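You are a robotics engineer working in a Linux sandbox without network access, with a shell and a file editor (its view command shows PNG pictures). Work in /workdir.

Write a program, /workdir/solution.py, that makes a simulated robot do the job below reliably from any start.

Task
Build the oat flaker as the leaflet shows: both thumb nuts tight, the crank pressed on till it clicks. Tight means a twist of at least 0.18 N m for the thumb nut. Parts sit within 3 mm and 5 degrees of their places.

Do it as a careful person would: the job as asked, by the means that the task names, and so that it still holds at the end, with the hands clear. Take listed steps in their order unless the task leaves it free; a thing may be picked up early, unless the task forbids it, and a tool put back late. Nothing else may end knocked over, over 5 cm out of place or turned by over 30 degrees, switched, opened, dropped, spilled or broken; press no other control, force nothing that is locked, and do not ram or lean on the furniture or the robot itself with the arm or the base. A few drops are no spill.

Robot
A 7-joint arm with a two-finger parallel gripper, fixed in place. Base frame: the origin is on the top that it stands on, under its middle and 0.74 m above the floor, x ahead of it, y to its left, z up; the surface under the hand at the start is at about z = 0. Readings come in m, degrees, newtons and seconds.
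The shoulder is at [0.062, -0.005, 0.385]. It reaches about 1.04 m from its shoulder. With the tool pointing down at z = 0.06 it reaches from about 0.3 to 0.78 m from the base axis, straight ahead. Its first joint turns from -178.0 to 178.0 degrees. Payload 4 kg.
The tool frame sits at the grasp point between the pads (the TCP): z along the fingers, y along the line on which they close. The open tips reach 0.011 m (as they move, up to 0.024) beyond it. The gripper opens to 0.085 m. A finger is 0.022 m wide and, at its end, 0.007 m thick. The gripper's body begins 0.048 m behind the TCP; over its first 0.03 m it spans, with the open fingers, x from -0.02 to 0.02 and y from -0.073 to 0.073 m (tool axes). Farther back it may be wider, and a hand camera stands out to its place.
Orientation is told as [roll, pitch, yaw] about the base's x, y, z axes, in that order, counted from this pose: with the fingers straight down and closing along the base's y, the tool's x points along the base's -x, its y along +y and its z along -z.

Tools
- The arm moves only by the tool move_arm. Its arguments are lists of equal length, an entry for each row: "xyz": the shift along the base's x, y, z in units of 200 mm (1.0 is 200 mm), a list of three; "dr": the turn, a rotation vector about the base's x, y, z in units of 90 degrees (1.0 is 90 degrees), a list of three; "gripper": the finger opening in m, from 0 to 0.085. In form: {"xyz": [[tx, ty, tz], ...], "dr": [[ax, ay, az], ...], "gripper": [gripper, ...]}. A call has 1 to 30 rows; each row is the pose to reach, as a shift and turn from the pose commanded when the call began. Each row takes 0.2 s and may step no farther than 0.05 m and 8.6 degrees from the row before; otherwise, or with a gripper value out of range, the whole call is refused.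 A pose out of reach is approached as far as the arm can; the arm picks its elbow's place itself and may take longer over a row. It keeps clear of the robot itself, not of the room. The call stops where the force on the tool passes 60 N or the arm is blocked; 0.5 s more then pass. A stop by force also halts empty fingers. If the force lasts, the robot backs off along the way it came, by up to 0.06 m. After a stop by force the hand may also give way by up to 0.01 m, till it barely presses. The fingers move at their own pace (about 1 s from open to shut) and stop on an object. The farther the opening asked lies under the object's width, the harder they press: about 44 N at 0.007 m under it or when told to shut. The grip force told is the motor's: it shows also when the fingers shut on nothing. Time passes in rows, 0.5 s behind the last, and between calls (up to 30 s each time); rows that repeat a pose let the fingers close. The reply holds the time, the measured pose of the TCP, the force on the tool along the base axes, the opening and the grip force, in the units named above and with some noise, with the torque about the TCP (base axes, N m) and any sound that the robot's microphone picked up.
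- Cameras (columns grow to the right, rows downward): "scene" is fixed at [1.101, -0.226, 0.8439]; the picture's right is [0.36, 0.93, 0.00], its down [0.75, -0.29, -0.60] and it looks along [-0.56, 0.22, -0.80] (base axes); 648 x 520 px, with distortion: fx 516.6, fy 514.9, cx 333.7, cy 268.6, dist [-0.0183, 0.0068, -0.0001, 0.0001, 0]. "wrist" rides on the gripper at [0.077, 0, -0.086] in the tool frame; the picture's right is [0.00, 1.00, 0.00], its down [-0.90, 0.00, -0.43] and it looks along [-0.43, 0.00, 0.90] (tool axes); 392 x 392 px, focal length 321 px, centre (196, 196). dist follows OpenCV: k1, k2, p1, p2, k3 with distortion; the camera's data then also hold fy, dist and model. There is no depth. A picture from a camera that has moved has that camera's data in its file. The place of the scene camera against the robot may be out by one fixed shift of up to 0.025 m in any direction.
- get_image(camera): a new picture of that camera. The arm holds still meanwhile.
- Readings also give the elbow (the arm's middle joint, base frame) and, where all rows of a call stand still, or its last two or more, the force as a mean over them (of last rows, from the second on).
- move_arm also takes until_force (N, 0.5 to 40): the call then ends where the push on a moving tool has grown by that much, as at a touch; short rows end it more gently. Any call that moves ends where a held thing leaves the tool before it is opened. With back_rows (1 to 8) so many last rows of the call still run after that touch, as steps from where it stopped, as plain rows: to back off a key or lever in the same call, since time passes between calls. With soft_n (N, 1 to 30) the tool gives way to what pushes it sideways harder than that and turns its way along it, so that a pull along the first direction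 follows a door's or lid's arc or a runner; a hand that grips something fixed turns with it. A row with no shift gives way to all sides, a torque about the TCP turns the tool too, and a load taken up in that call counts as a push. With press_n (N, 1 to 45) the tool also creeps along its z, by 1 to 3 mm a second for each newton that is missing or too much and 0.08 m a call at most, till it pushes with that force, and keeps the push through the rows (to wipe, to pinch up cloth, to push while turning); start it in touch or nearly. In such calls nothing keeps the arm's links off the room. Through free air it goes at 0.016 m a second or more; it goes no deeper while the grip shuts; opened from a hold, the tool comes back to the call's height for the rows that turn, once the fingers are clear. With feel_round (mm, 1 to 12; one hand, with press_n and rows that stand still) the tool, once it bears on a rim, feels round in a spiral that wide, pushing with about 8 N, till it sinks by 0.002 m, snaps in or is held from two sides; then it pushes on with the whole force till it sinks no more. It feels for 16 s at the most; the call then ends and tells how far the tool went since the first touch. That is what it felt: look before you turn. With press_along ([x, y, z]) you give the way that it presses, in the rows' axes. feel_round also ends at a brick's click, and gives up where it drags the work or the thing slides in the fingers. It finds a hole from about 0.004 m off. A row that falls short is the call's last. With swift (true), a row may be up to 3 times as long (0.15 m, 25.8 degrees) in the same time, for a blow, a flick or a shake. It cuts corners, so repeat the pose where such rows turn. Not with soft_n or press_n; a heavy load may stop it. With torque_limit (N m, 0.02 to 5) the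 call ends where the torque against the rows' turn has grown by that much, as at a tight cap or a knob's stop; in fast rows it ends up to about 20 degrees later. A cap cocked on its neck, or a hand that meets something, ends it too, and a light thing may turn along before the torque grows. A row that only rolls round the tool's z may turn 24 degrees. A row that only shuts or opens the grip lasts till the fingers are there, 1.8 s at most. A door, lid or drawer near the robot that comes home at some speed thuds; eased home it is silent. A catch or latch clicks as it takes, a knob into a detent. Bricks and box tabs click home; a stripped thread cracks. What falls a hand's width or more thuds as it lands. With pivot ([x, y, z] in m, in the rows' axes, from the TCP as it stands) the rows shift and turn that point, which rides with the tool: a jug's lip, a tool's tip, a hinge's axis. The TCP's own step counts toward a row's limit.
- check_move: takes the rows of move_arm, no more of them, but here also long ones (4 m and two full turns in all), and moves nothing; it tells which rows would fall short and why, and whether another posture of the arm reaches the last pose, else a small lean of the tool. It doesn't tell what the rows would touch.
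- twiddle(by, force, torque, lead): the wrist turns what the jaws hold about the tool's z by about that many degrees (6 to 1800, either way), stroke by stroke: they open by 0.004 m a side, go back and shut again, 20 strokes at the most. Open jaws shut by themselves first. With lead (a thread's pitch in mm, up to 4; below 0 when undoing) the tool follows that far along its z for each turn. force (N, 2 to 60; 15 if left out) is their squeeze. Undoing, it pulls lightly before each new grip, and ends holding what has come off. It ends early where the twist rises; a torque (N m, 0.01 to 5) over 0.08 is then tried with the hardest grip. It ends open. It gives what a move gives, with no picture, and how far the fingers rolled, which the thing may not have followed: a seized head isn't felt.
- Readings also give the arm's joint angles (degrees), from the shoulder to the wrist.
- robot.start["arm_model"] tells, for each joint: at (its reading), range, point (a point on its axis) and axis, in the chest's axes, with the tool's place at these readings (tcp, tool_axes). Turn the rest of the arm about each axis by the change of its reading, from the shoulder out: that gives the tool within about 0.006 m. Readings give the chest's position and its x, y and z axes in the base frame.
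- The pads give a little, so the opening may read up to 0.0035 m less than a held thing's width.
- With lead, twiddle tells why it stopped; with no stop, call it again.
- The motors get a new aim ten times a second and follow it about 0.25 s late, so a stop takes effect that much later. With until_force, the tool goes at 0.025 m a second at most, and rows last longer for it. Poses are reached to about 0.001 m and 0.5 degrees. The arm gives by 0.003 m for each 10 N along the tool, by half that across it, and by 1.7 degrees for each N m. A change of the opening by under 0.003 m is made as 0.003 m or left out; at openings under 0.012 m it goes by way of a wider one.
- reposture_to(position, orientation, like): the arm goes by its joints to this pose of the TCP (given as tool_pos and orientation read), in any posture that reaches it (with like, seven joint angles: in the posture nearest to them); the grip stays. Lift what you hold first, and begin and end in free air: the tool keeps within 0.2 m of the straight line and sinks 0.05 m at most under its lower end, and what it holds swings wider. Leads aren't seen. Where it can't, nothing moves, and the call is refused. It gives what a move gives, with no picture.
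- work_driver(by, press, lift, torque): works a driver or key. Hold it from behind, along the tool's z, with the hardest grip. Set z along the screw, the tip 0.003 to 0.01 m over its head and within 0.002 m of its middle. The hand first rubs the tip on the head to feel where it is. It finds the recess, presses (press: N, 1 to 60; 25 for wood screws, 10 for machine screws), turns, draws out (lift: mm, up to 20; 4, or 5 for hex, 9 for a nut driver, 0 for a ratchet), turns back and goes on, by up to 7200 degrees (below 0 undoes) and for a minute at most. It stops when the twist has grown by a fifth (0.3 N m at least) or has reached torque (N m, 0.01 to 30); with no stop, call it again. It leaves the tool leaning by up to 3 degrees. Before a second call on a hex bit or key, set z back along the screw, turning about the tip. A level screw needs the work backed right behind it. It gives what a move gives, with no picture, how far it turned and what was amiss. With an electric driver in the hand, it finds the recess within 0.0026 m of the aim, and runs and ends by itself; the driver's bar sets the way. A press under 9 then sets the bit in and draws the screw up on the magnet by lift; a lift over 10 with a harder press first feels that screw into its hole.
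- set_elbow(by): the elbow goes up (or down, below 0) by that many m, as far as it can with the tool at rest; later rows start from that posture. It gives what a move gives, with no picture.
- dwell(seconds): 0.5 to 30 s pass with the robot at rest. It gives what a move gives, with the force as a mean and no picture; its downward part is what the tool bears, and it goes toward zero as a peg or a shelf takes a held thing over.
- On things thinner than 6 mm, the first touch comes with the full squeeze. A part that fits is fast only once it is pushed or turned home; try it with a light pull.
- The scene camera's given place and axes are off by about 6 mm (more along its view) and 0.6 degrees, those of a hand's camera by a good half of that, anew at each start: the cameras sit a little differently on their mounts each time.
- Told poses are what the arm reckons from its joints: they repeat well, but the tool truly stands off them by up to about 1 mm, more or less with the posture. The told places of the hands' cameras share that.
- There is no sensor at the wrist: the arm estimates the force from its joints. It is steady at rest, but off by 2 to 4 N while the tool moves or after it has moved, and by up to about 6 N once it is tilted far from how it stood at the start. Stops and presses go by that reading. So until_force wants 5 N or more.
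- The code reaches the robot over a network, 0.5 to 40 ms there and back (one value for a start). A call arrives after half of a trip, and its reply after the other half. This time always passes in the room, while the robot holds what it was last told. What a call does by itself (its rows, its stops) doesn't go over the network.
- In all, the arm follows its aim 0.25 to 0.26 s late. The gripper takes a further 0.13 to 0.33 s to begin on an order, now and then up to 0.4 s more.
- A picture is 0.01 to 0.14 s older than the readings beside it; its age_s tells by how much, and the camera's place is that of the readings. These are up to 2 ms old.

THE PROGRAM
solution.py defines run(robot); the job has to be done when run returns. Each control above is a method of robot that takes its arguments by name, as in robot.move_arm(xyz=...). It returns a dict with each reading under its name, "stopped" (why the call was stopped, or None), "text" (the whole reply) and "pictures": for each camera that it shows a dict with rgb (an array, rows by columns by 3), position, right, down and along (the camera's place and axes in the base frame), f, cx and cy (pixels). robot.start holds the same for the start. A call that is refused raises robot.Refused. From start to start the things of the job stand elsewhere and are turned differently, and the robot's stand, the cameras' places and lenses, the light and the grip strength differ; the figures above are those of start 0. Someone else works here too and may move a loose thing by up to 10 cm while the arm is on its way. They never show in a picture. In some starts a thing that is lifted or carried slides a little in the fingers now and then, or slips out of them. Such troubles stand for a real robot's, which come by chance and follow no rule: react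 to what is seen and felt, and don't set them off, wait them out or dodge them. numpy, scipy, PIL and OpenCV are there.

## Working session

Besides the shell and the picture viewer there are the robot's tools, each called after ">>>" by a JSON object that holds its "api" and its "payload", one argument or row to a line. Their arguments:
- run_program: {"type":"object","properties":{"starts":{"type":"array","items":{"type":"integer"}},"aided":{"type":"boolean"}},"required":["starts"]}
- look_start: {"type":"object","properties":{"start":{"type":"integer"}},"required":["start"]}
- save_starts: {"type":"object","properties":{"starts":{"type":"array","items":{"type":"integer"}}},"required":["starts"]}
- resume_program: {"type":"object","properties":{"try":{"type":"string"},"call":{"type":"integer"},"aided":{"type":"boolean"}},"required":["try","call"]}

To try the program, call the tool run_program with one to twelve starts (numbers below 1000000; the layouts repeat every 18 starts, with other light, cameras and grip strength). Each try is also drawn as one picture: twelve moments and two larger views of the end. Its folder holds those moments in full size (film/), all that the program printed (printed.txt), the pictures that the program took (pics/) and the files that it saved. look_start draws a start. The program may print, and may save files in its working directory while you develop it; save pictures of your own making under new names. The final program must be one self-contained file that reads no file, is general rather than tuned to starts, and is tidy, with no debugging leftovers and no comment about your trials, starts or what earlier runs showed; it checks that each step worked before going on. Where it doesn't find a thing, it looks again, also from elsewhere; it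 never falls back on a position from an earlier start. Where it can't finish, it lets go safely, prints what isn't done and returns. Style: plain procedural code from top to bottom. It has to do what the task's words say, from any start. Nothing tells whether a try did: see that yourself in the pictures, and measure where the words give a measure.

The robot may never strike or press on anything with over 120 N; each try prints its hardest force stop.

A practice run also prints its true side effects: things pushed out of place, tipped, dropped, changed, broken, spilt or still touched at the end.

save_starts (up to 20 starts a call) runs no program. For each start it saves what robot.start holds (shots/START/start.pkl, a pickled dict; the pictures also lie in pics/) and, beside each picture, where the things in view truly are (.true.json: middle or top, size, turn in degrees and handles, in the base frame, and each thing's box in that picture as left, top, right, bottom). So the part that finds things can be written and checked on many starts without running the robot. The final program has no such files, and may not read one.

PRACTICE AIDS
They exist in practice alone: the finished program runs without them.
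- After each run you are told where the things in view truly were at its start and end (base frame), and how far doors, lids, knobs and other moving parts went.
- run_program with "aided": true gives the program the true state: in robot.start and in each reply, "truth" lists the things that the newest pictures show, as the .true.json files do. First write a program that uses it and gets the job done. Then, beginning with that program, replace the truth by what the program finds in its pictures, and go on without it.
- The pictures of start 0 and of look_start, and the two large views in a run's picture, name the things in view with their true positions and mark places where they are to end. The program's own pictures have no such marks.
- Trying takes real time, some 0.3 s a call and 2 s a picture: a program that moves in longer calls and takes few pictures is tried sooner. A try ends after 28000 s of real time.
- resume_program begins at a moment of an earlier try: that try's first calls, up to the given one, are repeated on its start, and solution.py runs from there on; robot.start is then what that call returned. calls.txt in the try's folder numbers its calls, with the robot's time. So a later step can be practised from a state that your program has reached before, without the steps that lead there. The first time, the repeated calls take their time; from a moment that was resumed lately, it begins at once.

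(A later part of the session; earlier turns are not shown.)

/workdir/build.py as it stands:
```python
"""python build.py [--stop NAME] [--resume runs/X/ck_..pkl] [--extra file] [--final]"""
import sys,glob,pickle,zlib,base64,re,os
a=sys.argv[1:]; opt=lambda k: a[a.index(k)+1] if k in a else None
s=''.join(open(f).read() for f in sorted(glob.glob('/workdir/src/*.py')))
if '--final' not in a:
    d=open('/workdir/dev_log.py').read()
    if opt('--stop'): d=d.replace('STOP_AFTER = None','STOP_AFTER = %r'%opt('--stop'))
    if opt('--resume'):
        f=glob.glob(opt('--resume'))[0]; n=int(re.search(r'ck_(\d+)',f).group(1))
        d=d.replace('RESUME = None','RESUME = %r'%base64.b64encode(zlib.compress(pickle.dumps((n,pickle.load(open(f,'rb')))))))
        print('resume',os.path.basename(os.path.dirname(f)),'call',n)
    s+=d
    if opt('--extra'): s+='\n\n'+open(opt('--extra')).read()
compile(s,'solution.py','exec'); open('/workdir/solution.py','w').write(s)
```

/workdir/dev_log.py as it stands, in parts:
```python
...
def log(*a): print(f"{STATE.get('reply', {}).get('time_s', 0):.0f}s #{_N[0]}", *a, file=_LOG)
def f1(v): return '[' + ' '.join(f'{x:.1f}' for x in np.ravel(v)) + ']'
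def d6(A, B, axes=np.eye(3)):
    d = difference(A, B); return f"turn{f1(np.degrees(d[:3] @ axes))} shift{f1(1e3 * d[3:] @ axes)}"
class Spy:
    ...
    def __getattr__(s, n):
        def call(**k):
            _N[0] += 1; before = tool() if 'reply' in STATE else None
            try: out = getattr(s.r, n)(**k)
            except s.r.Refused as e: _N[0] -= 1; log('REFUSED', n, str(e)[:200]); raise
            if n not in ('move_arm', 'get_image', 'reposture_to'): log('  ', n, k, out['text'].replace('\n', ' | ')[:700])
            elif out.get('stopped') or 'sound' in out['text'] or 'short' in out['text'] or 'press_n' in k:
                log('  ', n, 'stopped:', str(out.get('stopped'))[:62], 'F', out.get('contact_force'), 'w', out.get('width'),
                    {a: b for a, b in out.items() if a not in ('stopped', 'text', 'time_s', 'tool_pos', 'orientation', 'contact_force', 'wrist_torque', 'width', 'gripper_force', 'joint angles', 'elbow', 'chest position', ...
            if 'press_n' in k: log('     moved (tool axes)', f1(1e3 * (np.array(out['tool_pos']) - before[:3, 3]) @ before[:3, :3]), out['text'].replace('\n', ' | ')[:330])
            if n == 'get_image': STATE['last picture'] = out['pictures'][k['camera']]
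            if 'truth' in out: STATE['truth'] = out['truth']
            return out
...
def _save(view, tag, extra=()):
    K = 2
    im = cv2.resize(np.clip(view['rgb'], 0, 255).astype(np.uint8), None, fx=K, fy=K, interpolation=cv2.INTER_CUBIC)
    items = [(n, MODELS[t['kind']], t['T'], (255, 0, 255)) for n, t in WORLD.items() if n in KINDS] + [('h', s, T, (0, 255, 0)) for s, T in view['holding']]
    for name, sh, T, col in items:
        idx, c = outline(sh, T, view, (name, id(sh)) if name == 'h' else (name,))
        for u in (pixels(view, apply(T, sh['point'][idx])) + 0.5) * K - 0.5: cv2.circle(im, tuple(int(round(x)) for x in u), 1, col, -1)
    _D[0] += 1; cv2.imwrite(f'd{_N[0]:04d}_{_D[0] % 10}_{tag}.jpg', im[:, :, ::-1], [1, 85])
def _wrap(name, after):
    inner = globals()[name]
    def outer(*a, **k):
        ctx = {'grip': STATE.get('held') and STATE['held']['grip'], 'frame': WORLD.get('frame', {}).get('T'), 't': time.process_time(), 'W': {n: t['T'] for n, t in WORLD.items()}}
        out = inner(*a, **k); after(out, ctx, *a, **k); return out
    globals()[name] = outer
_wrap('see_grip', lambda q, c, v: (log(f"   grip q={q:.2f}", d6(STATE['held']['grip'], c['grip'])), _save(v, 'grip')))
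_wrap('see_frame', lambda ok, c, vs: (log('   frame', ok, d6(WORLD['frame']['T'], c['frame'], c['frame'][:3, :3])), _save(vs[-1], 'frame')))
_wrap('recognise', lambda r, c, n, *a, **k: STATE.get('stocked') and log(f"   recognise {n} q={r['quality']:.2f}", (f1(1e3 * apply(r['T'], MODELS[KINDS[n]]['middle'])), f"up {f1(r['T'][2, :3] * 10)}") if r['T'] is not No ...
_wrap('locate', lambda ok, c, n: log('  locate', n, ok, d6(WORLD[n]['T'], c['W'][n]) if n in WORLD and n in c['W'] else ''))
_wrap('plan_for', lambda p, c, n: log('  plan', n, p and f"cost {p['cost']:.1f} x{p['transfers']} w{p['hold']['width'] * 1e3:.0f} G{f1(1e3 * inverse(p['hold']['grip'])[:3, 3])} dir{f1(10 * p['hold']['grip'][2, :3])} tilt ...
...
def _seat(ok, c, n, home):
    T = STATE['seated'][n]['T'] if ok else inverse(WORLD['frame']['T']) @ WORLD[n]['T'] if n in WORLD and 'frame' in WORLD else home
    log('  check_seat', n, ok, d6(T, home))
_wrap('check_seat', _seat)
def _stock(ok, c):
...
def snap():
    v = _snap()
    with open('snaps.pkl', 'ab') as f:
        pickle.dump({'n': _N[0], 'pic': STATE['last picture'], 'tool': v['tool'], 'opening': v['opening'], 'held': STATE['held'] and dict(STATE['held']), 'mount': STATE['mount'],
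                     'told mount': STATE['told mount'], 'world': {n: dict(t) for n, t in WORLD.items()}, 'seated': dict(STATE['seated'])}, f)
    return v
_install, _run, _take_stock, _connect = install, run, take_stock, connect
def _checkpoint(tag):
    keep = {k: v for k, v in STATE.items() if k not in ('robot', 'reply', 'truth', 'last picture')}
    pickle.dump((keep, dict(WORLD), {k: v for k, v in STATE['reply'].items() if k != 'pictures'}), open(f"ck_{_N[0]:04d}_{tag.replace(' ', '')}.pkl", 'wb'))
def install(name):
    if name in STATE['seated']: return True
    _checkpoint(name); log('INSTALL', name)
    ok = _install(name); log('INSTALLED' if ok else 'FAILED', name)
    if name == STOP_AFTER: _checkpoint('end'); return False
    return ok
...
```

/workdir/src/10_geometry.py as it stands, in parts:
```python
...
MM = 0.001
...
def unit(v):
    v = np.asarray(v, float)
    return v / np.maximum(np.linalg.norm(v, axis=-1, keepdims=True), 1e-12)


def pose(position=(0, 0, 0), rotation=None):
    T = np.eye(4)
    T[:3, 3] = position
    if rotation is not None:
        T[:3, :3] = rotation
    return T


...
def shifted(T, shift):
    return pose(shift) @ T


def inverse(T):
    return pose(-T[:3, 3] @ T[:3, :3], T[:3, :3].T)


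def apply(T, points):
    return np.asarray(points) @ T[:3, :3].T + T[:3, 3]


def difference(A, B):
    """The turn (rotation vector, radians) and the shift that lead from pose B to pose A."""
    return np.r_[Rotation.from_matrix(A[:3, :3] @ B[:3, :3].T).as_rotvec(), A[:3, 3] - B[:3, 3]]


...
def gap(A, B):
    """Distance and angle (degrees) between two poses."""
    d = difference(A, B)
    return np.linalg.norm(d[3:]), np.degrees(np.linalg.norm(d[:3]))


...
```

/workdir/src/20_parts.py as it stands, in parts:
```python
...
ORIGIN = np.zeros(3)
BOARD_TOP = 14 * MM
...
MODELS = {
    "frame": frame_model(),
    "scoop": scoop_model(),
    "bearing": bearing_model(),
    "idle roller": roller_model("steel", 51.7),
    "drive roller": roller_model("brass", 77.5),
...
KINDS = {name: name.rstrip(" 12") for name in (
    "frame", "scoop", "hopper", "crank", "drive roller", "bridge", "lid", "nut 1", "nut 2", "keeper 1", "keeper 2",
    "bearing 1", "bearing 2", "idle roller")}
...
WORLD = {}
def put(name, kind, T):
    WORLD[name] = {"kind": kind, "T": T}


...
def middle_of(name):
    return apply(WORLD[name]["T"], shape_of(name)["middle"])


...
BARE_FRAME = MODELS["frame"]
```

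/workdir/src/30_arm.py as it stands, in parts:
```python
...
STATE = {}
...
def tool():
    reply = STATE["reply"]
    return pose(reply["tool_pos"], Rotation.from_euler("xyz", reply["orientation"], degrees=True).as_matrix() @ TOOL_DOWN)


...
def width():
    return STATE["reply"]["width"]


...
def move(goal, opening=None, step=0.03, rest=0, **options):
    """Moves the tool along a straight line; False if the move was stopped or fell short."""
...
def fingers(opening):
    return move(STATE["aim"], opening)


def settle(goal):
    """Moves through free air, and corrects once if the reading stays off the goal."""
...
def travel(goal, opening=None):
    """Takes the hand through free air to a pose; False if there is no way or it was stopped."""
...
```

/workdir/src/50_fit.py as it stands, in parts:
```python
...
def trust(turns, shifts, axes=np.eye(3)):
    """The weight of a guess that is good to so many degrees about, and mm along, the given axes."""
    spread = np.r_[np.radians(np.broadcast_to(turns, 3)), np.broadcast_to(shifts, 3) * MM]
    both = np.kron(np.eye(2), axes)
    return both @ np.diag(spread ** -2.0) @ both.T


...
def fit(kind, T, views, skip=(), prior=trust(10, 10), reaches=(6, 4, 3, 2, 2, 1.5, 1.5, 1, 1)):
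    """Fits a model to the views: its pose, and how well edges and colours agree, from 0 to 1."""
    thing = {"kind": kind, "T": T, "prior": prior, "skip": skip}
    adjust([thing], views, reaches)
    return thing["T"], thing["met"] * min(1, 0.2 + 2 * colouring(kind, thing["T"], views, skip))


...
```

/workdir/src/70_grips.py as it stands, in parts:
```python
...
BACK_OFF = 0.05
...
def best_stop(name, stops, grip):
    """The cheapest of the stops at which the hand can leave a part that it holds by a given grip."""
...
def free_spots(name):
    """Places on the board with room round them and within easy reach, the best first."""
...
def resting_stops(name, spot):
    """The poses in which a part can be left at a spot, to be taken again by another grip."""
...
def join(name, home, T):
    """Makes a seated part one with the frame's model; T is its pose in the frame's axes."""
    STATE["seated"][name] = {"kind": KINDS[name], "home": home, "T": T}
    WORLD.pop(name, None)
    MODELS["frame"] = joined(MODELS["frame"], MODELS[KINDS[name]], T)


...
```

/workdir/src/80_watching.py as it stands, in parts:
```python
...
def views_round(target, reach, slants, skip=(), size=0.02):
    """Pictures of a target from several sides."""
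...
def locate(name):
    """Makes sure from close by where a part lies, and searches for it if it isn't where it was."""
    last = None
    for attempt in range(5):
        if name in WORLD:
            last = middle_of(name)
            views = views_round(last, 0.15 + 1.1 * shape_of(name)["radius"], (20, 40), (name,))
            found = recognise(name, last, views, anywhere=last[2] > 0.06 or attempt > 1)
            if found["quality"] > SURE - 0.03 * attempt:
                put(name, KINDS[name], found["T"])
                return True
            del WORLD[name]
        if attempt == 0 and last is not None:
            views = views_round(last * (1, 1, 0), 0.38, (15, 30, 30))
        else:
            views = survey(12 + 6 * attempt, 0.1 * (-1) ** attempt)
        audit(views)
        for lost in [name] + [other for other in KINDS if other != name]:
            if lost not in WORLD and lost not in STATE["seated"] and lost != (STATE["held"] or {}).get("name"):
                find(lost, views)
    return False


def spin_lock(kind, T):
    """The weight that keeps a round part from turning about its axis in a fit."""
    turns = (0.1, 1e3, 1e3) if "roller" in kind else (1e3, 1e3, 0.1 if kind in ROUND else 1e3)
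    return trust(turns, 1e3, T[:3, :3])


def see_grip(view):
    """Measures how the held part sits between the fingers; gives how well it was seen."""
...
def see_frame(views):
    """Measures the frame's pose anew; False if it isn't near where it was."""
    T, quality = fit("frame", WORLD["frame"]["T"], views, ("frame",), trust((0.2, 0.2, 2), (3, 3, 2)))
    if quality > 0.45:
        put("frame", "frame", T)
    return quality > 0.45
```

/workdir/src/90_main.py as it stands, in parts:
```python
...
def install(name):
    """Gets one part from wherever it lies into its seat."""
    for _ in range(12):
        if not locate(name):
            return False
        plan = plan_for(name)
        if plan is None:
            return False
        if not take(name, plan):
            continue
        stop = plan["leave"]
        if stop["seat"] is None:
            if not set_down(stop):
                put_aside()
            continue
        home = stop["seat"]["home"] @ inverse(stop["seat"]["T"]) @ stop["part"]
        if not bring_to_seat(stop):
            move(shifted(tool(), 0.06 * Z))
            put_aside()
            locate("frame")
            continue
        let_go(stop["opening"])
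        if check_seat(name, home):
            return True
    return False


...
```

```bash
cd /workdir && cat > src/85_handling.py <<'EOF'


# ---------------------------------------------------------------- taking and leaving parts

def feel(goal, step=2 * MM, limit=7):
    """Moves gently, and stops at a touch; gives the distance that was left."""
    move(goal, step=step, until_force=limit)
    return gap(goal, tool())[0]


def holding():
    """Whether the fingers still stand at the held part's width."""
    return -4.5 * MM < width() - STATE["held"]["width"] < 3 * MM


def held_corners():
    return apply(tool() @ STATE["held"]["grip"], MODELS[STATE["held"]["kind"]]["corners"])


def lift():
    """Raises the held part off what it lay on, and clear of the frame's pins if it was among them."""
    frame, corners = WORLD["frame"]["T"], held_corners()
    if (np.abs(apply(inverse(frame), corners.mean(0))[:2]) > (0.07, 0.06)).any():
        return move(shifted(tool(), 0.04 * Z), step=0.008)
    rise = apply(frame, MODELS["frame"]["corners"])[:, 2].max() + 0.015 - corners[:, 2].min()
    return feel(shifted(tool(), max(rise, 0.03) * frame[:3, 2]), 5 * MM, 12) < 3 * MM


def take(name, plan):
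    """Picks a part up; False if it isn't in the hand afterwards."""
    kind, goal, opening = KINDS[name], plan["take"]["tool"], plan["take"]["opening"]
    back = pose(-BACK_OFF * Z)
    if not travel(goal @ back, opening):
        return False
    before = WORLD[name]["T"]
    T, quality = fit(kind, before, [snap()], (name,), trust((0.3, 0.3, 2), (2, 2, 0.3)) + spin_lock(kind, before))
    if quality < 0.35 or gap(T, before)[0] > 5 * MM:
        return False
    goal = T @ inverse(before) @ goal
    settle(goal @ back)
    if feel(goal, 4 * MM, 8) < 2 * MM:
        fingers(0)
        STATE["held"] = {"name": name, "kind": kind, **plan["hold"]}
        STATE["held"]["grip"] = pose(apply(inverse(tool()), goal[:3, 3]) * (1, 0, 1)) @ plan["hold"]["grip"]
        if holding():
            del WORLD[name]
            if lift() and holding() and see_grip(snap()) > 0.4:
                return True
            put(name, kind, T)
            if holding():
                feel(goal, 4 * MM)
        STATE["held"] = None
        fingers(opening)
    move(tool() @ back, step=0.012)
    return False


def let_go(opening):
    """Opens the fingers and backs away along them."""
    held, STATE["held"] = STATE["held"], None
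    put(held["name"], held["kind"], tool() @ held["grip"])
    fingers(opening)
    move(tool() @ pose(-BACK_OFF * Z), step=0.012)


def set_down(stop):
    """Leaves the held part on the board; False if the hand couldn't get there."""
    held = STATE["held"]
    if not travel(shifted(stop["part"] @ inverse(held["grip"]), 0.04 * Z)) or not holding():
        return False
    see_grip(snap())
    goal = stop["part"] @ inverse(held["grip"])
    settle(shifted(goal, 0.012 * Z))
    feel(shifted(goal, -0.5 * MM * Z), 1.5 * MM, 6)
    let_go(stop["opening"])
    return True


def put_aside():
    """Frees the hand: sets down what it still holds, wherever there is room."""
    held = STATE["held"]
    for spot in free_spots(held["name"]):
        stop = holding() and best_stop(held["name"], resting_stops(held["name"], spot), held["index"])
        if stop and set_down(stop):
            return
    if holding():
        feel(shifted(tool(), Z * (BOARD_TOP - held_corners()[:, 2].min())), 4 * MM)
        let_go(min(0.085, held["width"] + 0.012))
    else:
        STATE["held"], STATE["lost"][held["name"]] = None, tool()[:3, 3]


def work_in(goal, along):
    """Slides the held part home, and feels round for the way wherever it catches."""
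    for _ in range(4):
        ahead = (goal[:3, 3] - tool()[:3, 3]) @ along
        feel(shifted(STATE["aim"], (ahead + 0.5 * MM) * along), 3 * MM, 6)
        if not holding() or (goal[:3, 3] - tool()[:3, 3]) @ along < 2.8 * MM:
            return holding()
        move(STATE["aim"], rest=2, press_n=9, feel_round=3, press_along=along.tolist())
    return False


def bring_to_seat(stop):
    """Carries the held part along its seat's path, looking at part and frame on the way."""
    held, seat = STATE["held"], stop["seat"]
    release = inverse(WORLD["frame"]["T"]) @ stop["part"]

    def aim(shift):
        return WORLD["frame"]["T"] @ pose(shift) @ release @ inverse(held["grip"])

    if not travel(aim(seat["shifts"][0])):
        return False
    for count, shift in enumerate(seat["shifts"]):
        if count and feel(aim(shift), 5 * MM) > 2.5 * MM or not holding():
            return False
        if count < 2:
            view = snap()
            if see_grip(view) < 0.4 or not see_frame([view]):
                return False
            settle(aim(shift))
    return work_in(aim(ORIGIN), -unit(seat["path"][-1]))


def back_out(stop):
    """Draws the hand back out of a seat that the part didn't go into."""
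    out = unit(stop["seat"]["path"][-1])
    left = (stop["tool"][:3, 3] + stop["seat"]["path"][0] - tool()[:3, 3]) @ out
    if left > 0 and gap(stop["tool"], tool())[0] < 0.15:
        feel(shifted(tool(), left * out), 5 * MM, 20)


def check_seat(name, home):
    """Looks whether a part that was let go sits in its seat, and if so counts it to the frame."""
    kind = KINDS[name]
    put(name, kind, WORLD["frame"]["T"] @ home)
    views = views_round(middle_of(name), 0.21, (35, 50), (name,))
    if not views or not see_frame(views):
        return False
    frame = WORLD["frame"]["T"]
    guesses = [frame @ pose(high * MM * Z) @ home for high in (0, 5, 9, 20, 30, 41)]
    T, quality = max((fit(kind, guess, views, (name,), trust(3, 3) + spin_lock(kind, guess)) for guess in guesses),
                     key=lambda found: found[1] - 0.05 * (gap(found[0], guesses[0])[0] > 3 * MM))
    put(name, kind, T)
    off = difference(inverse(frame) @ T, home)
    if quality < 0.45 or abs(off[5]) > 2.5 * MM or np.linalg.norm(off[3:]) > 3.5 * MM or gap(T, frame @ home)[1] > 4:
        return False
    join(name, home, inverse(frame) @ T)
    return True
EOF
python - <<'EOF'
def sub(f, a, b, n=1):
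    s=open(f).read(); assert s.count(a)>=1, (f,a); open(f,'w').write(s.replace(a,b,n))
sub('/workdir/src/90_main.py','''            move(shifted(tool(), 0.06 * Z))
            put_aside()
            locate("frame")
''','''            back_out(stop)
            put_aside()
            locate("frame")
''')
sub('/workdir/src/80_watching.py','''    last = None
''','''    last = STATE["lost"].pop(name, None)
''')
sub('/workdir/dev_log.py','''_wrap('see_grip', lambda q, c, v: (log(f"   grip q={q:.2f}", d6(STATE['held']['grip'], c['grip'])), _save(v, 'grip')))
_wrap('see_frame', lambda ok, c, vs: (log('   frame', ok, d6(WORLD['frame']['T'], c['frame'], c['frame'][:3, :3])), _save(vs[-1], 'frame')))''',
'''_TRUE = {'frame': 'flaker frame', 'scoop': 'flake scoop', 'bearing': 'bearing bar', 'keeper': 'keeper bar', 'bridge': 'bridge plate', 'lid': 'hopper lid', 'nut': 'thumb nut', 'crank': 'crank handle'}
def _err(kind, T, axes=np.eye(3)):
    ts = [np.array(t['centre']) for t in STATE.get('truth', ()) if t['name'] == _TRUE.get(kind, kind)]
    m = apply(T, (BARE_FRAME if kind == 'frame' else MODELS[kind])['middle'])
    return 'ERR' + f1(1e3 * (m - min(ts, key=lambda t: np.linalg.norm(t - m))) @ axes) if ts else ''
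_wrap('see_grip', lambda q, c, v: (log(f"   grip q={q:.2f}", d6(STATE['held']['grip'], c['grip']), _err(STATE['held']['kind'], v['tool'] @ STATE['held']['grip'], v['tool'][:3, :3])), _save(v, 'grip')))
_wrap('see_frame', lambda ok, c, vs: (log('   frame', ok, d6(WORLD['frame']['T'], c['frame'], c['frame'][:3, :3]), _err('frame', WORLD['frame']['T'], vs[-1]['tool'][:3, :3])), len(vs) > 1 or _save(vs[-1], 'frame')))
_wrap('views_round', lambda vs, c, *a, **k: STATE.update({'last views': vs}))''')
sub('/workdir/dev_log.py','''    log('  check_seat', n, ok, d6(T, home))
''','''    log('  check_seat', n, ok, d6(T, home), _err(KINDS[n], WORLD['frame']['T'] @ T) if 'frame' in WORLD else '')
    for v in STATE['last views']: _save(v, 'seat')
''')
sub('/workdir/dev_log.py',"'truth', 'last picture')}\n","'truth', 'last picture', 'last views')}\n")
sub('/workdir/dev_log.py',"log('  locate', n, ok, d6(WORLD[n]['T'], c['W'][n]) if n in WORLD and n in c['W'] else '')","log('  locate', n, ok, d6(WORLD[n]['T'], c['W'][n]) if n in WORLD and n in c['W'] else '', _err(KINDS[n], WORLD[n]['T']) if n in WORLD else '')")
sub('/workdir/dev_log.py','''                log('  ', n, 'stopped:', str(out.get('stopped'))[:62], 'F', out.get('contact_force'), 'w', out.get('width'),
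                    {a: b for a, b in out.items() if a not in ('stopped', 'text', 'time_s', 'tool_pos', 'orientation', 'contact_force', 'wrist_torque', 'width', 'gripper_force', 'joint angles', 'elbow', 'chest position', 'chest axes', 'pictures', 'truth')})
            if 'press_n' in k: log('     moved (tool axes)', f1(1e3 * (np.array(out['tool_pos']) - before[:3, 3]) @ before[:3, :3]), out['text'].replace('\\n', ' | ')[:330])''',
'''                log('  ', n, 'stopped:', str(out.get('stopped'))[:62], 'F', out.get('contact_force'), 'w', out.get('width'),
                    {a: b for a, b in out.items() if not a.startswith(('stopped', 'joints allow')) and a not in ('text', 'time_s', 'tool_pos', 'orientation', 'contact_force', 'wrist_torque', 'width', 'gripper_force', 'joint angles', 'elbow', 'chest position', 'chest axes', 'pictures', 'truth')})
            if 'press_n' in k: log('     moved (tool axes)', f1(1e3 * (np.array(out['tool_pos']) - before[:3, 3]) @ before[:3, :3]))''')
sub('/workdir/dev_log.py','''    ok = _install(name); log(''','''    _TRIES[0] = 0
    try: ok = _install(name)
    except TooMany: ok = False
    log(''')
sub('/workdir/dev_log.py','''_install, _run,''','''class TooMany(Exception): pass
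_TRIES = [0]; MAX_TRIES = 5
_locate = locate
def locate(name):
    _TRIES[0] += name != 'frame'
    if _TRIES[0] > MAX_TRIES: raise TooMany
    return _locate(name)
_install, _run,''')
EOF
python build.py --stop bridge
```

```text
(no output)
```

>>> {"api": "run_program", "payload": {
  "starts": [15,2,7,9,14,17],
  "aided": true
}}

```text
start 15: the program ran to its end; ended at 1282 s after 575 calls; force stops 0; side effects: none; picture: runs/017_start15/film.png
truly, at the start (base frame, m): flaker frame middle [0.4, -0.325, 0.076], turned 0.0 degrees; flake scoop middle [0.01, -0.328, 0.032], turned 0.0 degrees; bearing bar middle [0.46, -0.184, 0.025], turned -160.0 degrees; keeper bar middle [0.071, -0.232, 0.02], turned -82.0 degrees; bearing bar middle [0.558, -0.364, 0.025], turned 64.0 degrees; keeper bar middle [0.349, -0.198, 0.02], turned 80.0 degrees; drive roller middle [0.688, -0.323, 0.029], turned -90.0 degrees; idle roller middle [0.125, -0.323, 0.029], turned -90.0 degrees; bridge plate middle [0.215, -0.245, 0.026], turned 0.0 degrees; hopper middle [0.564, -0.215, 0.047], turned -111.0 degrees; hopper lid middle [0.674, -0.209, 0.03], turned -14.0 degrees; thumb nut middle [0.222, -0.319, 0.021], turned 98.0 degrees; thumb nut middle [0.423, -0.419, 0.021], turned -42.0 degrees; crank handle middle [0.772, -0.25, 0.024], turned 90.0 degrees; flaker board middle [0.4, -0.3, 0.011], turned 0.0 degrees; flaker leaflet middle [0.4, -0.02, 0.133], turned 0.0 degrees
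truly, at the end (base frame, m): flaker frame middle [0.4, -0.325, 0.076], turned 0.0 degrees; flake scoop middle [0.4, -0.339, 0.048], turned 0.0 degrees; bearing bar middle [0.443, -0.325, 0.096], turned 180.0 degrees; keeper bar middle [0.442, -0.325, 0.112], turned 0.0 degrees; bearing bar middle [0.359, -0.324, 0.096], turned 0.0 degrees; keeper bar middle [0.359, -0.325, 0.112], turned 0.0 degrees; drive roller middle [0.413, -0.34, 0.101], turned -90.0 degrees; idle roller middle [0.401, -0.309, 0.101], turned -90.0 degrees; bridge plate middle [0.401, -0.325, 0.122], turned 0.0 degrees; hopper middle [0.564, -0.215, 0.047], turned -111.0 degrees; hopper lid middle [0.674, -0.209, 0.03], turned -14.0 degrees; thumb nut middle [0.222, -0.319, 0.021], turned 98.0 degrees; thumb nut middle [0.423, -0.419, 0.021], turned -42.0 degrees; crank handle middle [0.772, -0.25, 0.024], turned 90.0 degrees; flaker board middle [0.4, -0.3, 0.011], turned 0.0 degrees; flaker leaflet middle [0.4, -0.02, 0.133], turned 0.0 degrees
Not fitted: bridge, nut 1, nut 2, hopper, lid, crank

start 2: the program ran to its end; ended at 550 s after 322 calls; force stops 0; side effects: none; picture: runs/017_start2/film.png
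truly, at the start (base frame, m): flaker frame middle [0.597, -0.042, 0.075], turned -108.0 degrees; flake scoop middle [0.809, -0.39, 0.032], turned 99.0 degrees; bearing bar middle [0.473, -0.159, 0.025], turned -176.0 degrees; keeper bar middle [0.522, -0.244, 0.02], turned -27.0 degrees; bearing bar middle [0.399, -0.059, 0.025], turned 41.0 degrees; keeper bar middle [0.463, 0.085, 0.02], turned 147.0 degrees; drive roller middle [0.336, 0.103, 0.029], turned 45.0 degrees; idle roller middle [0.734, -0.295, 0.029], turned 45.0 degrees; bridge plate middle [0.615, -0.287, 0.026], turned 135.0 degrees; hopper middle [0.378, -0.122, 0.047], turned 59.0 degrees; hopper lid middle [0.254, 0.02, 0.03], turned -152.0 degrees; thumb nut middle [0.695, -0.424, 0.021], turned 99.0 degrees; thumb nut middle [0.378, 0.143, 0.021], turned -160.0 degrees; crank handle middle [0.225, 0.111, 0.024], turned -135.0 degrees; flaker board middle [0.523, -0.117, 0.011], turned 135.0 degrees
truly, at the end (base frame, m): flaker frame middle [0.597, -0.042, 0.075], turned -108.0 degrees; flake scoop middle [0.582, -0.039, 0.047], turned -108.0 degrees; bearing bar middle [0.61, 0.0, 0.092], turned -108.0 degrees; keeper bar middle [0.611, 0.0, 0.109], turned 72.0 degrees; bearing bar middle [0.584, -0.081, 0.096], turned 72.0 degrees; keeper bar middle [0.585, -0.08, 0.113], turned 72.0 degrees; drive roller middle [0.579, -0.048, 0.101], turned 174.0 degrees; idle roller middle [0.612, -0.046, 0.099], turned 174.0 degrees; bridge plate middle [0.598, -0.039, 0.121], turned -108.0 degrees; hopper middle [0.378, -0.122, 0.047], turned 59.0 degrees; hopper lid middle [0.254, 0.02, 0.03], turned -152.0 degrees; thumb nut middle [0.695, -0.424, 0.021], turned 99.0 degrees; thumb nut middle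 [0.378, 0.143, 0.021], turned -160.0 degrees; crank handle middle [0.225, 0.111, 0.024], turned -135.0 degrees; flaker board middle [0.523, -0.117, 0.011], turned 135.0 degrees; flaker leaflet middle [0.317, -0.284, 0.133], turned 135.0 degrees
Not fitted: bridge, nut 1, nut 2, hopper, lid, crank

start 7: the program ran to its end; ended at 336 s after 151 calls; force stops 0; side effects: none; picture: runs/017_start7/film.png
truly, at the start (base frame, m): flaker frame middle [0.48, 0.313, 0.076], turned -29.0 degrees; flake scoop middle [0.428, -0.04, 0.032], turned 90.0 degrees; bearing bar middle [0.304, 0.296, 0.025], turned -134.0 degrees; keeper bar middle [0.506, 0.13, 0.02], turned -20.0 degrees; bearing bar middle [0.285, 0.454, 0.025], turned -86.0 degrees; keeper bar middle [0.455, 0.527, 0.02], turned 90.0 degrees; drive roller middle [0.423, 0.638, 0.029], turned 0.0 degrees; idle roller middle [0.423, 0.075, 0.029], turned 0.0 degrees; bridge plate middle [0.345, 0.165, 0.026], turned 90.0 degrees; hopper middle [0.281, 0.561, 0.047], turned -69.0 degrees; hopper lid middle [0.514, 0.675, 0.03], turned 150.0 degrees; thumb nut middle [0.534, -0.02, 0.013], turned -86.0 degrees; thumb nut middle [0.336, 0.64, 0.021], turned 85.0 degrees; crank handle middle [0.35, 0.721, 0.024], turned 180.0 degrees; flaker leaflet middle [0.119, 0.375, 0.133], turned 90.0 degrees; flaker board middle [0.4, 0.35, 0.011], turned 90.0 degrees
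truly, at the end (base frame, m): flaker frame middle [0.48, 0.313, 0.076], turned -29.0 degrees; flake scoop middle [0.473, 0.301, 0.048], turned -28.0 degrees; bearing bar middle [0.443, 0.334, 0.096], turned 151.0 degrees; keeper bar middle [0.506, 0.13, 0.02], turned -20.0 degrees; bearing bar middle [0.469, -0.03, 0.062], turned -120.0 degrees; keeper bar middle [0.455, 0.527, 0.02], turned 90.0 degrees; drive roller middle [0.423, 0.638, 0.029], turned 0.0 degrees; idle roller middle [0.423, 0.075, 0.029], turned 0.0 degrees; bridge plate middle [0.345, 0.165, 0.026], turned 90.0 degrees; hopper middle [0.281, 0.561, 0.047], turned -69.0 degrees; hopper lid middle [0.514, 0.675, 0.03], turned 150.0 degrees; thumb nut middle [0.534, -0.02, 0.013], turned -86.0 degrees; thumb nut middle [0.336, 0.64, 0.021], turned 85.0 degrees; crank handle middle [0.35, 0.721, 0.024], turned 180.0 degrees
Not fitted: bearing 2, idle roller, drive roller, keeper 1, keeper 2, bridge, nut 1, nut 2, hopper, lid, crank

start 9: the program ran to its end; ended at 478 s after 267 calls; force stops 0; side effects: none; picture: runs/017_start9/film.png
truly, at the start (base frame, m): flaker frame middle [0.46, -0.01, 0.076], turned -119.0 degrees; flake scoop middle [0.213, -0.19, 0.032], turned 46.0 degrees; bearing bar middle [0.617, 0.14, 0.025], turned 171.0 degrees; keeper bar middle [0.343, 0.118, 0.02], turned -172.0 degrees; bearing bar middle [0.421, 0.189, 0.025], turned -84.0 degrees; keeper bar middle [0.71, 0.218, 0.02], turned -166.0 degrees; drive roller middle [0.682, 0.3, 0.029], turned -44.0 degrees; idle roller middle [0.29, -0.104, 0.029], turned -44.0 degrees; bridge plate middle [0.296, 0.015, 0.026], turned 46.0 degrees; hopper middle [0.486, 0.268, 0.047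], turned 128.0 degrees; hopper lid middle [0.556, 0.396, 0.024], turned 106.0 degrees; thumb nut middle [0.562, 0.047, 0.021], turned -134.0 degrees; thumb nut middle [0.738, 0.279, 0.021], turned -144.0 degrees; crank handle middle [0.688, 0.411, 0.024], turned 136.0 degrees; flaker board middle [0.465, 0.11, 0.011], turned 46.0 degrees
truly, at the end (base frame, m): flaker frame middle [0.46, -0.01, 0.076], turned -119.0 degrees; flake scoop middle [0.449, -0.003, 0.048], turned -119.0 degrees; bearing bar middle [0.481, 0.027, 0.096], turned 61.0 degrees; keeper bar middle [0.48, 0.027, 0.112], turned -118.0 degrees; bearing bar middle [0.44, -0.047, 0.096], turned -119.0 degrees; keeper bar middle [0.44, -0.047, 0.112], turned 61.0 degrees; drive roller middle [0.44, -0.015, 0.101], turned 151.0 degrees; idle roller middle [0.474, -0.018, 0.101], turned -29.0 degrees; bridge plate middle [0.461, -0.01, 0.122], turned -119.0 degrees; hopper middle [0.486, 0.268, 0.047], turned 128.0 degrees; hopper lid middle [0.556, 0.397, 0.024], turned 106.0 degrees; thumb nut middle [0.562, 0.047, 0.021], turned -134.0 degrees; thumb nut middle [0.738, 0.279, 0.021], turned -144.0 degrees; crank handle middle [0.688, 0.411, 0.024], turned 136.0 degrees; flaker board middle [0.465, 0.11, 0.011], turned 46.0 degrees
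Not fitted: bridge, nut 1, nut 2, hopper, lid, crank

start 14: the program ran to its end; ended at 847 s after 421 calls; force stops 0; side effects: none; picture: runs/017_start14/film.png
truly, at the start (base frame, m): flaker frame middle [0.548, 0.088, 0.076], turned 45.0 degrees; flake scoop middle [0.218, -0.142, 0.032], turned -124.0 degrees; bearing bar middle [0.426, -0.158, 0.025], turned -45.0 degrees; keeper bar middle [0.397, 0.151, 0.019], turned 80.0 degrees; bearing bar middle [0.649, 0.161, 0.025], turned -131.0 degrees; keeper bar middle [0.748, 0.16, 0.02], turned -132.0 degrees; drive roller middle [0.75, 0.293, 0.029], turned -45.0 degrees; idle roller middle [0.352, -0.105, 0.029], turned -45.0 degrees; bridge plate middle [0.361, 0.014, 0.026], turned 45.0 degrees; hopper middle [0.531, 0.247, 0.047], turned 88.0 degrees; hopper lid middle [0.63, 0.343, 0.03], turned 71.0 degrees; thumb nut middle [0.336, -0.25, 0.021], turned 178.0 degrees; thumb nut middle [0.686, 0.223, 0.021], turned 112.0 degrees; crank handle middle [0.758, 0.404, 0.024], turned 135.0 degrees; flaker leaflet middle [0.333, 0.304, 0.133], turned 45.0 degrees; flaker board middle [0.53, 0.106, 0.011], turned 45.0 degrees
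truly, at the end (base frame, m): flaker frame middle [0.548, 0.089, 0.076], turned 45.0 degrees; flake scoop middle [0.559, 0.08, 0.048], turned 46.0 degrees; bearing bar middle [0.519, 0.058, 0.096], turned -135.0 degrees; keeper bar middle [0.451, -0.07, 0.02], turned 90.0 degrees; bearing bar middle [0.579, 0.118, 0.096], turned -135.0 degrees; keeper bar middle [0.748, 0.16, 0.02], turned -132.0 degrees; drive roller middle [0.569, 0.085, 0.101], turned 135.0 degrees; idle roller middle [0.538, 0.099, 0.101], turned -45.0 degrees; bridge plate middle [0.361, 0.014, 0.026], turned 45.0 degrees; hopper middle [0.531, 0.247, 0.047], turned 88.0 degrees; hopper lid middle [0.63, 0.343, 0.03], turned 71.0 degrees; thumb nut middle [0.336, -0.25, 0.021], turned 178.0 degrees; thumb nut middle [0.686, 0.224, 0.021], turned 112.0 degrees; crank handle middle [0.758, 0.404, 0.024], turned 135.0 degrees; flaker board middle [0.531, 0.106, 0.011], turned 45.0 degrees; flaker leaflet middle [0.333, 0.304, 0.133], turned 45.0 degrees
Not fitted: keeper 1, keeper 2, bridge, nut 1, nut 2, hopper, lid, crank

start 17: the program ran to its end; ended at 555 s after 294 calls; force stops 0; side effects: none; picture: runs/017_start17/film.png
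truly, at the start (base frame, m): flaker frame middle [0.586, -0.09, 0.076], turned -36.0 degrees; flake scoop middle [0.812, -0.38, 0.032], turned 132.0 degrees; bearing bar middle [0.654, -0.166, 0.025], turned 132.0 degrees; keeper bar middle [0.689, -0.204, 0.02], turned 132.0 degrees; bearing bar middle [0.502, -0.24, 0.025], turned 48.0 degrees; keeper bar middle [0.422, 0.151, 0.02], turned -145.0 degrees; drive roller middle [0.353, 0.119, 0.029], turned 42.0 degrees; idle roller middle [0.731, -0.299, 0.029], turned 42.0 degrees; bridge plate middle [0.613, -0.284, 0.026], turned 132.0 degrees; hopper middle [0.373, -0.017, 0.047], turned 4.0 degrees; hopper lid middle [0.248, 0.005, 0.025], turned -52.0 degrees; thumb nut middle [0.799, -0.232, 0.021], turned 80.0 degrees; thumb nut middle [0.412, -0.099, 0.021], turned 106.0 degrees; crank handle middle [0.243, 0.132, 0.024], turned -138.0 degrees; flaker board middle [0.529, -0.11, 0.011], turned 132.0 degrees
truly, at the end (base frame, m): flaker frame middle [0.586, -0.09, 0.076], turned -36.0 degrees; flake scoop middle [0.578, -0.102, 0.048], turned -34.0 degrees; bearing bar middle [0.621, -0.115, 0.096], turned 144.0 degrees; keeper bar middle [0.689, -0.204, 0.02], turned 132.0 degrees; bearing bar middle [0.553, -0.065, 0.096], turned 144.0 degrees; keeper bar middle [0.423, 0.151, 0.02], turned -145.0 degrees; drive roller middle [0.353, 0.119, 0.029], turned 42.0 degrees; idle roller middle [0.596, -0.077, 0.101], turned 54.0 degrees; bridge plate middle [0.613, -0.284, 0.026], turned 132.0 degrees; hopper middle [0.413, 0.032, 0.047], turned 4.0 degrees; hopper lid middle [0.247, 0.005, 0.025], turned -52.0 degrees; thumb nut middle [0.799, -0.232, 0.021], turned 80.0 degrees; thumb nut middle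 [0.412, -0.099, 0.021], turned 106.0 degrees; crank handle middle [0.243, 0.132, 0.024], turned -138.0 degrees; flaker leaflet middle [0.401, -0.36, 0.133], turned 138.0 degrees
Not fitted: idle roller, drive roller, keeper 1, keeper 2, bridge, nut 1, nut 2, hopper, lid, crank
```

```bash
cd /workdir; cut -c1-170 runs/017_start9/log.txt | grep -v "feel left\|let_go\|bring_to_seat True\|INSTALLED\|recognise" | head -120
```

```text
46s #25 stock True mount turn[-0.1 -0.0 -0.2] shift[-2.7 -1.9 2.3] missing []
46s #25 INSTALL scoop
81s #29   locate scoop True turn[-1.4 1.6 -0.0] shift[0.3 0.6 0.1] ERR[-0.3 -1.0 -0.0]
81s #29   plan scoop cost 4.9 x1 w2 G[0.0 -41.6 54.2] dir[0.0 0.0 -10.0] tilts 0,0 open 16 1s
97s #38    grip q=0.87 turn[-0.3 -0.4 0.0] shift[-1.2 -0.2 -0.4] ERR[0.1 -0.3 -0.5]
97s #38   take scoop True w 0.0027 F 25.1
107s #42    grip q=0.78 turn[-0.1 -0.2 -0.5] shift[0.3 -0.1 -0.0] ERR[-1.1 1.0 -0.7]
107s #42    frame True turn[0.1 0.1 -0.0] shift[-1.1 0.2 0.3] ERR[-0.3 1.0 -0.4]
113s #46    grip q=0.73 turn[0.1 -3.9 0.0] shift[-2.2 -0.1 1.0] ERR[-1.5 0.5 0.2]
113s #46    frame True turn[0.0 -0.0 0.6] shift[-0.4 1.3 -0.6] ERR[0.1 2.3 0.2]
120s #51    move_arm stopped: stopped in row 1: the force on the tool changed by as much as  F [-0.6, -1.5, 0.4] w 0.0027 {}
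129s #57    frame True turn[0.3 -0.1 -0.6] shift[0.8 -1.6 0.4] ERR[-0.1 -0.8 0.2]
129s #57   check_seat scoop True turn[-0.1 -0.4 -0.2] shift[-0.2 1.2 0.1] ERR[-0.2 -1.3 -0.3]
129s #57 INSTALL bearing 1
137s #61   locate bearing 1 True turn[0.4 -0.9 179.9] shift[0.5 -0.8 -0.5] ERR[-0.1 -1.3 -0.4]
137s #61   plan bearing 1 cost 4.8 x1 w16 G[0.0 18.0 27.7] dir[0.0 0.0 -10.0] tilts 0,1 open 30 5s
156s #69    grip q=0.93 turn[-0.2 0.4 -0.2] shift[0.6 -0.0 -1.4] ERR[0.7 0.8 -1.4]
156s #69   take bearing 1 True w 0.016 F 29.5
160s #73    grip q=0.90 turn[0.2 -0.0 0.0] shift[0.0 -0.1 -0.0] ERR[1.4 0.8 -1.4]
160s #73    frame True turn[-0.3 0.1 0.0] shift[-0.0 -0.1 0.1] ERR[0.6 0.8 -0.3]
164s #77    grip q=0.95 turn[0.2 0.1 0.0] shift[0.1 -0.1 -0.1] ERR[0.9 1.2 -1.5]
164s #77    frame True turn[-0.3 0.1 0.0] shift[0.4 -0.7 -0.5] ERR[0.2 1.2 0.2]
165s #80    move_arm stopped: stopped in row 8: the force on the tool changed by as much as  F [0.9, -0.7, 0.5] w 0.016 {}
167s #81    move_arm stopped: stopped in row 3: it sank and bears again, or is held from two F [-0.5, -1.2, 0.6] w 0.016 {'mean force': [0.4, -1.45, 4.42], 'the tool went
167s #81      moved (tool axes) [2.4 -0.2 41.2]
182s #88    frame True turn[-0.1 0.0 0.1] shift[-1.3 0.3 0.1] ERR[-0.2 -0.5 0.2]
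182s #88   check_seat bearing 1 True turn[0.2 1.2 -0.1] shift[1.4 0.6 1.4] ERR[0.1 -0.9 0.9]
182s #88 INSTALL bearing 2
192s #94   locate bearing 2 True turn[-6.4 0.9 179.8] shift[-1.9 0.4 -0.4] ERR[0.3 -0.9 -0.3]
192s #94   plan bearing 2 cost 5.0 x1 w16 G[0.0 18.0 27.7] dir[0.0 0.0 -10.0] tilts 0,0 open 30 3s
211s #103    grip q=0.93 turn[-0.1 0.2 0.2] shift[1.1 -0.1 -1.3] ERR[-0.5 0.7 -1.0]
211s #103   take bearing 2 True w 0.016 F 30.0
218s #107    grip q=0.92 turn[0.2 0.0 0.0] shift[0.2 -0.1 -0.2] ERR[1.7 1.3 -1.8]
218s #107    frame True turn[-0.1 -0.2 0.1] shift[0.8 -0.1 -1.1] ERR[0.5 0.6 1.2]
222s #111    grip q=0.93 turn[0.1 0.0 -0.0] shift[0.1 -0.1 -0.0] ERR[1.1 0.6 -1.2]
222s #111    frame True turn[-0.0 -0.0 -0.0] shift[0.0 0.2 0.2] ERR[0.8 0.6 1.0]
223s #114    move_arm stopped: stopped in row 20: the force on the tool changed by as much as F [0.7, -0.9, 1.9] w 0.016 {}
236s #120    frame True turn[0.1 -0.5 -0.1] shift[1.3 0.2 0.0] ERR[0.2 1.3 1.3]
236s #120   check_seat bearing 2 True turn[0.1 1.0 -0.2] shift[0.1 0.8 1.9] ERR[-0.0 -1.1 0.2]
236s #120 INSTALL idle roller
246s #126   locate idle roller True turn[0.0 -0.0 0.3] shift[1.0 0.9 -0.0] ERR[-0.1 -0.4 0.1]
246s #126   plan idle roller cost 4.3 x1 w30 G[0.0 0.0 16.9] dir[0.0 0.0 -10.0] tilts 5,5 open 44 1s
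258s #135    grip q=0.84 turn[-0.0 0.7 -0.0] shift[1.1 -0.1 -1.0] ERR[0.4 1.0 -1.4]
258s #135   take idle roller True w 0.0296 F 29.6
263s #139    grip q=0.77 turn[0.0 0.8 0.0] shift[0.5 -0.1 -1.1] ERR[0.4 0.3 -2.0]
263s #139    frame True turn[-0.0 0.2 -0.0] shift[-1.4 -0.4 1.8] ERR[-0.1 0.6 -0.7]
267s #143    grip q=0.75 turn[-0.0 -0.7 -0.2] shift[-0.0 -0.1 0.6] ERR[0.8 0.4 -2.0]
267s #143    frame True turn[-0.2 -0.1 -0.1] shift[-0.2 -0.7 -0.4] ERR[0.2 0.1 -0.4]
269s #146    move_arm stopped: stopped in row 8: the force on the tool changed by as much as  F [-0.6, -0.6, -2.4] w 0.0296 {}
278s #152    frame True turn[-0.1 -0.1 0.1] shift[0.3 0.0 -1.8] ERR[0.7 0.4 1.2]
278s #152   check_seat idle roller True turn[-0.0 0.2 0.5] shift[1.0 1.3 1.2] ERR[0.7 0.0 -0.1]
278s #152 INSTALL drive roller
284s #156   locate drive roller True turn[-0.9 -0.9 -0.0] shift[-1.0 -0.8 0.2] ERR[-0.2 -1.0 0.0]
284s #156   plan drive roller cost 7.7 x1 w64 G[0.0 -3.5 23.5] dir[0.0 0.0 -10.0] tilts 5,1 open 78 1s
301s #164    grip q=0.84 turn[0.2 -0.0 0.3] shift[0.4 -0.1 -0.8] ERR[0.1 -0.6 -0.9]
301s #164   take drive roller True w 0.0647 F 29.5
308s #166    grip q=0.85 turn[-0.4 -0.0 -0.1] shift[0.3 -0.0 -0.6] ERR[0.9 1.7 -1.3]
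308s #166    frame True turn[0.4 0.1 0.0] shift[0.6 1.5 0.7] ERR[1.3 0.8 0.7]
312s #169    grip q=0.87 turn[-0.6 -0.0 -0.3] shift[-0.3 -0.2 0.7] ERR[0.4 0.8 -0.8]
312s #169    frame True turn[0.2 0.1 -0.0] shift[-0.2 -0.5 -0.7] ERR[0.6 0.7 1.4]
324s #178    frame True turn[-0.1 -0.3 -0.1] shift[-0.1 0.6 0.4] ERR[1.1 1.0 0.9]
324s #178   check_seat drive roller True turn[0.0 -0.5 0.2] shift[1.8 0.4 0.8] ERR[0.9 -1.4 0.3]
324s #178 INSTALL keeper 1
332s #184   locate keeper 1 True turn[1.3 0.6 179.9] shift[0.4 0.1 0.0] ERR[-0.1 -0.9 0.2]
332s #184   plan keeper 1 cost 6.5 x1 w16 G[0.0 37.0 -20.7] dir[0.0 0.0 10.0] tilts 0,1 open 30 7s
358s #193    grip q=0.84 turn[-0.0 -0.1 0.0] shift[-0.4 -0.1 -1.1] ERR[1.3 0.6 -1.5]
358s #193   take keeper 1 True w 0.016 F 30.0
364s #197    grip q=0.74 turn[0.1 -0.9 0.2] shift[-0.1 -0.0 0.9] ERR[1.4 1.0 -0.5]
364s #197    frame True turn[0.1 -0.0 -0.1] shift[0.4 -0.6 0.8] ERR[0.7 0.7 0.3]
368s #201    grip q=0.74 turn[0.1 0.6 -0.1] shift[0.0 -0.0 -0.8] ERR[1.3 0.4 -1.2]
368s #201    frame True turn[0.1 -0.0 0.1] shift[-0.7 0.6 -0.5] ERR[1.2 -0.0 0.8]
380s #210    frame True turn[-0.1 0.1 0.0] shift[0.5 -0.8 -1.2] ERR[0.9 0.4 1.9]
380s #210   check_seat keeper 1 True turn[0.2 -0.2 0.2] shift[0.4 0.1 2.2] ERR[0.4 -1.0 0.0]
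380s #210 INSTALL keeper 2
386s #214   locate keeper 2 True turn[1.0 -1.7 -0.0] shift[-0.8 0.2 -0.2] ERR[0.1 -0.4 0.0]
386s #214   plan keeper 2 cost 6.4 x1 w16 G[0.0 37.0 32.7] dir[0.0 0.0 -10.0] tilts 0,1 open 30 4s
405s #222    grip q=0.85 turn[-0.2 -0.8 -0.1] shift[1.0 -0.1 -0.3] ERR[0.4 0.8 -0.8]
405s #222   take keeper 2 True w 0.016 F 30.3
411s #224    grip q=0.80 turn[-0.1 1.3 0.1] shift[0.3 -0.1 -1.0] ERR[1.6 1.5 -1.5]
411s #224    frame True turn[0.2 0.1 -0.3] shift[-0.3 1.1 1.8] ERR[1.4 0.4 0.2]
413s #227    grip q=0.76 turn[-0.1 0.4 0.0] shift[-0.1 -0.0 -0.1] ERR[0.7 0.8 -1.3]
413s #227    frame True turn[0.1 0.1 -0.0] shift[0.0 0.3 0.3] ERR[1.6 0.5 -0.2]
426s #235    frame True turn[-0.1 0.1 0.0] shift[-0.5 -1.3 -1.8] ERR[0.7 -0.5 1.5]
426s #235   check_seat keeper 2 True turn[-0.5 1.5 0.1] shift[1.5 0.1 1.1] ERR[-0.8 -1.4 -0.2]
426s #235 INSTALL bridge
432s #239   locate bridge True turn[0.4 0.5 0.1] shift[0.5 0.0 0.0] ERR[0.3 -0.8 0.1]
432s #239   plan bridge cost 5.7 x1 w48 G[-5.6 0.0 24.8] dir[2.6 0.0 -9.7] tilts 15,15 open 62 2s
450s #248    grip q=0.91 turn[0.1 0.2 0.0] shift[0.6 -0.1 -0.4] ERR[-0.4 1.4 -0.5]
450s #248   take bridge True w 0.048 F 29.1
458s #252    grip q=0.90 turn[-0.0 0.1 -0.0] shift[0.2 -0.1 -0.2] ERR[1.0 0.2 -0.7]
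458s #252    frame True turn[-0.0 -0.3 -0.1] shift[0.9 -0.2 0.7] ERR[1.0 -0.2 0.7]
461s #256    grip q=0.95 turn[0.1 0.0 -0.0] shift[-0.0 -0.1 0.0] ERR[1.6 0.2 -1.8]
461s #256    frame True turn[-0.0 -0.0 -0.0] shift[-0.1 -0.1 0.2] ERR[0.8 -0.2 0.6]
462s #258    move_arm stopped: stopped in row 9: the force on the tool changed by as much as  F [0.6, -0.9, 0.9] w 0.048 {}
464s #259    move_arm stopped: stopped in row 3: it sank and bears again, or is held from two F [-0.6, -1.0, 0.0] w 0.048 {'mean force': [-0.59, -2.03, 6.72], 'the tool w
464s #259      moved (tool axes) [2.4 -1.2 6.7]
476s #266    frame True turn[-0.2 -0.0 0.3] shift[-0.2 -0.3 -0.7] ERR[1.0 0.1 1.3]
476s #266   check_seat bridge True turn[0.4 0.4 0.2] shift[1.2 1.4 2.3] ERR[-0.3 -1.6 1.0]
```

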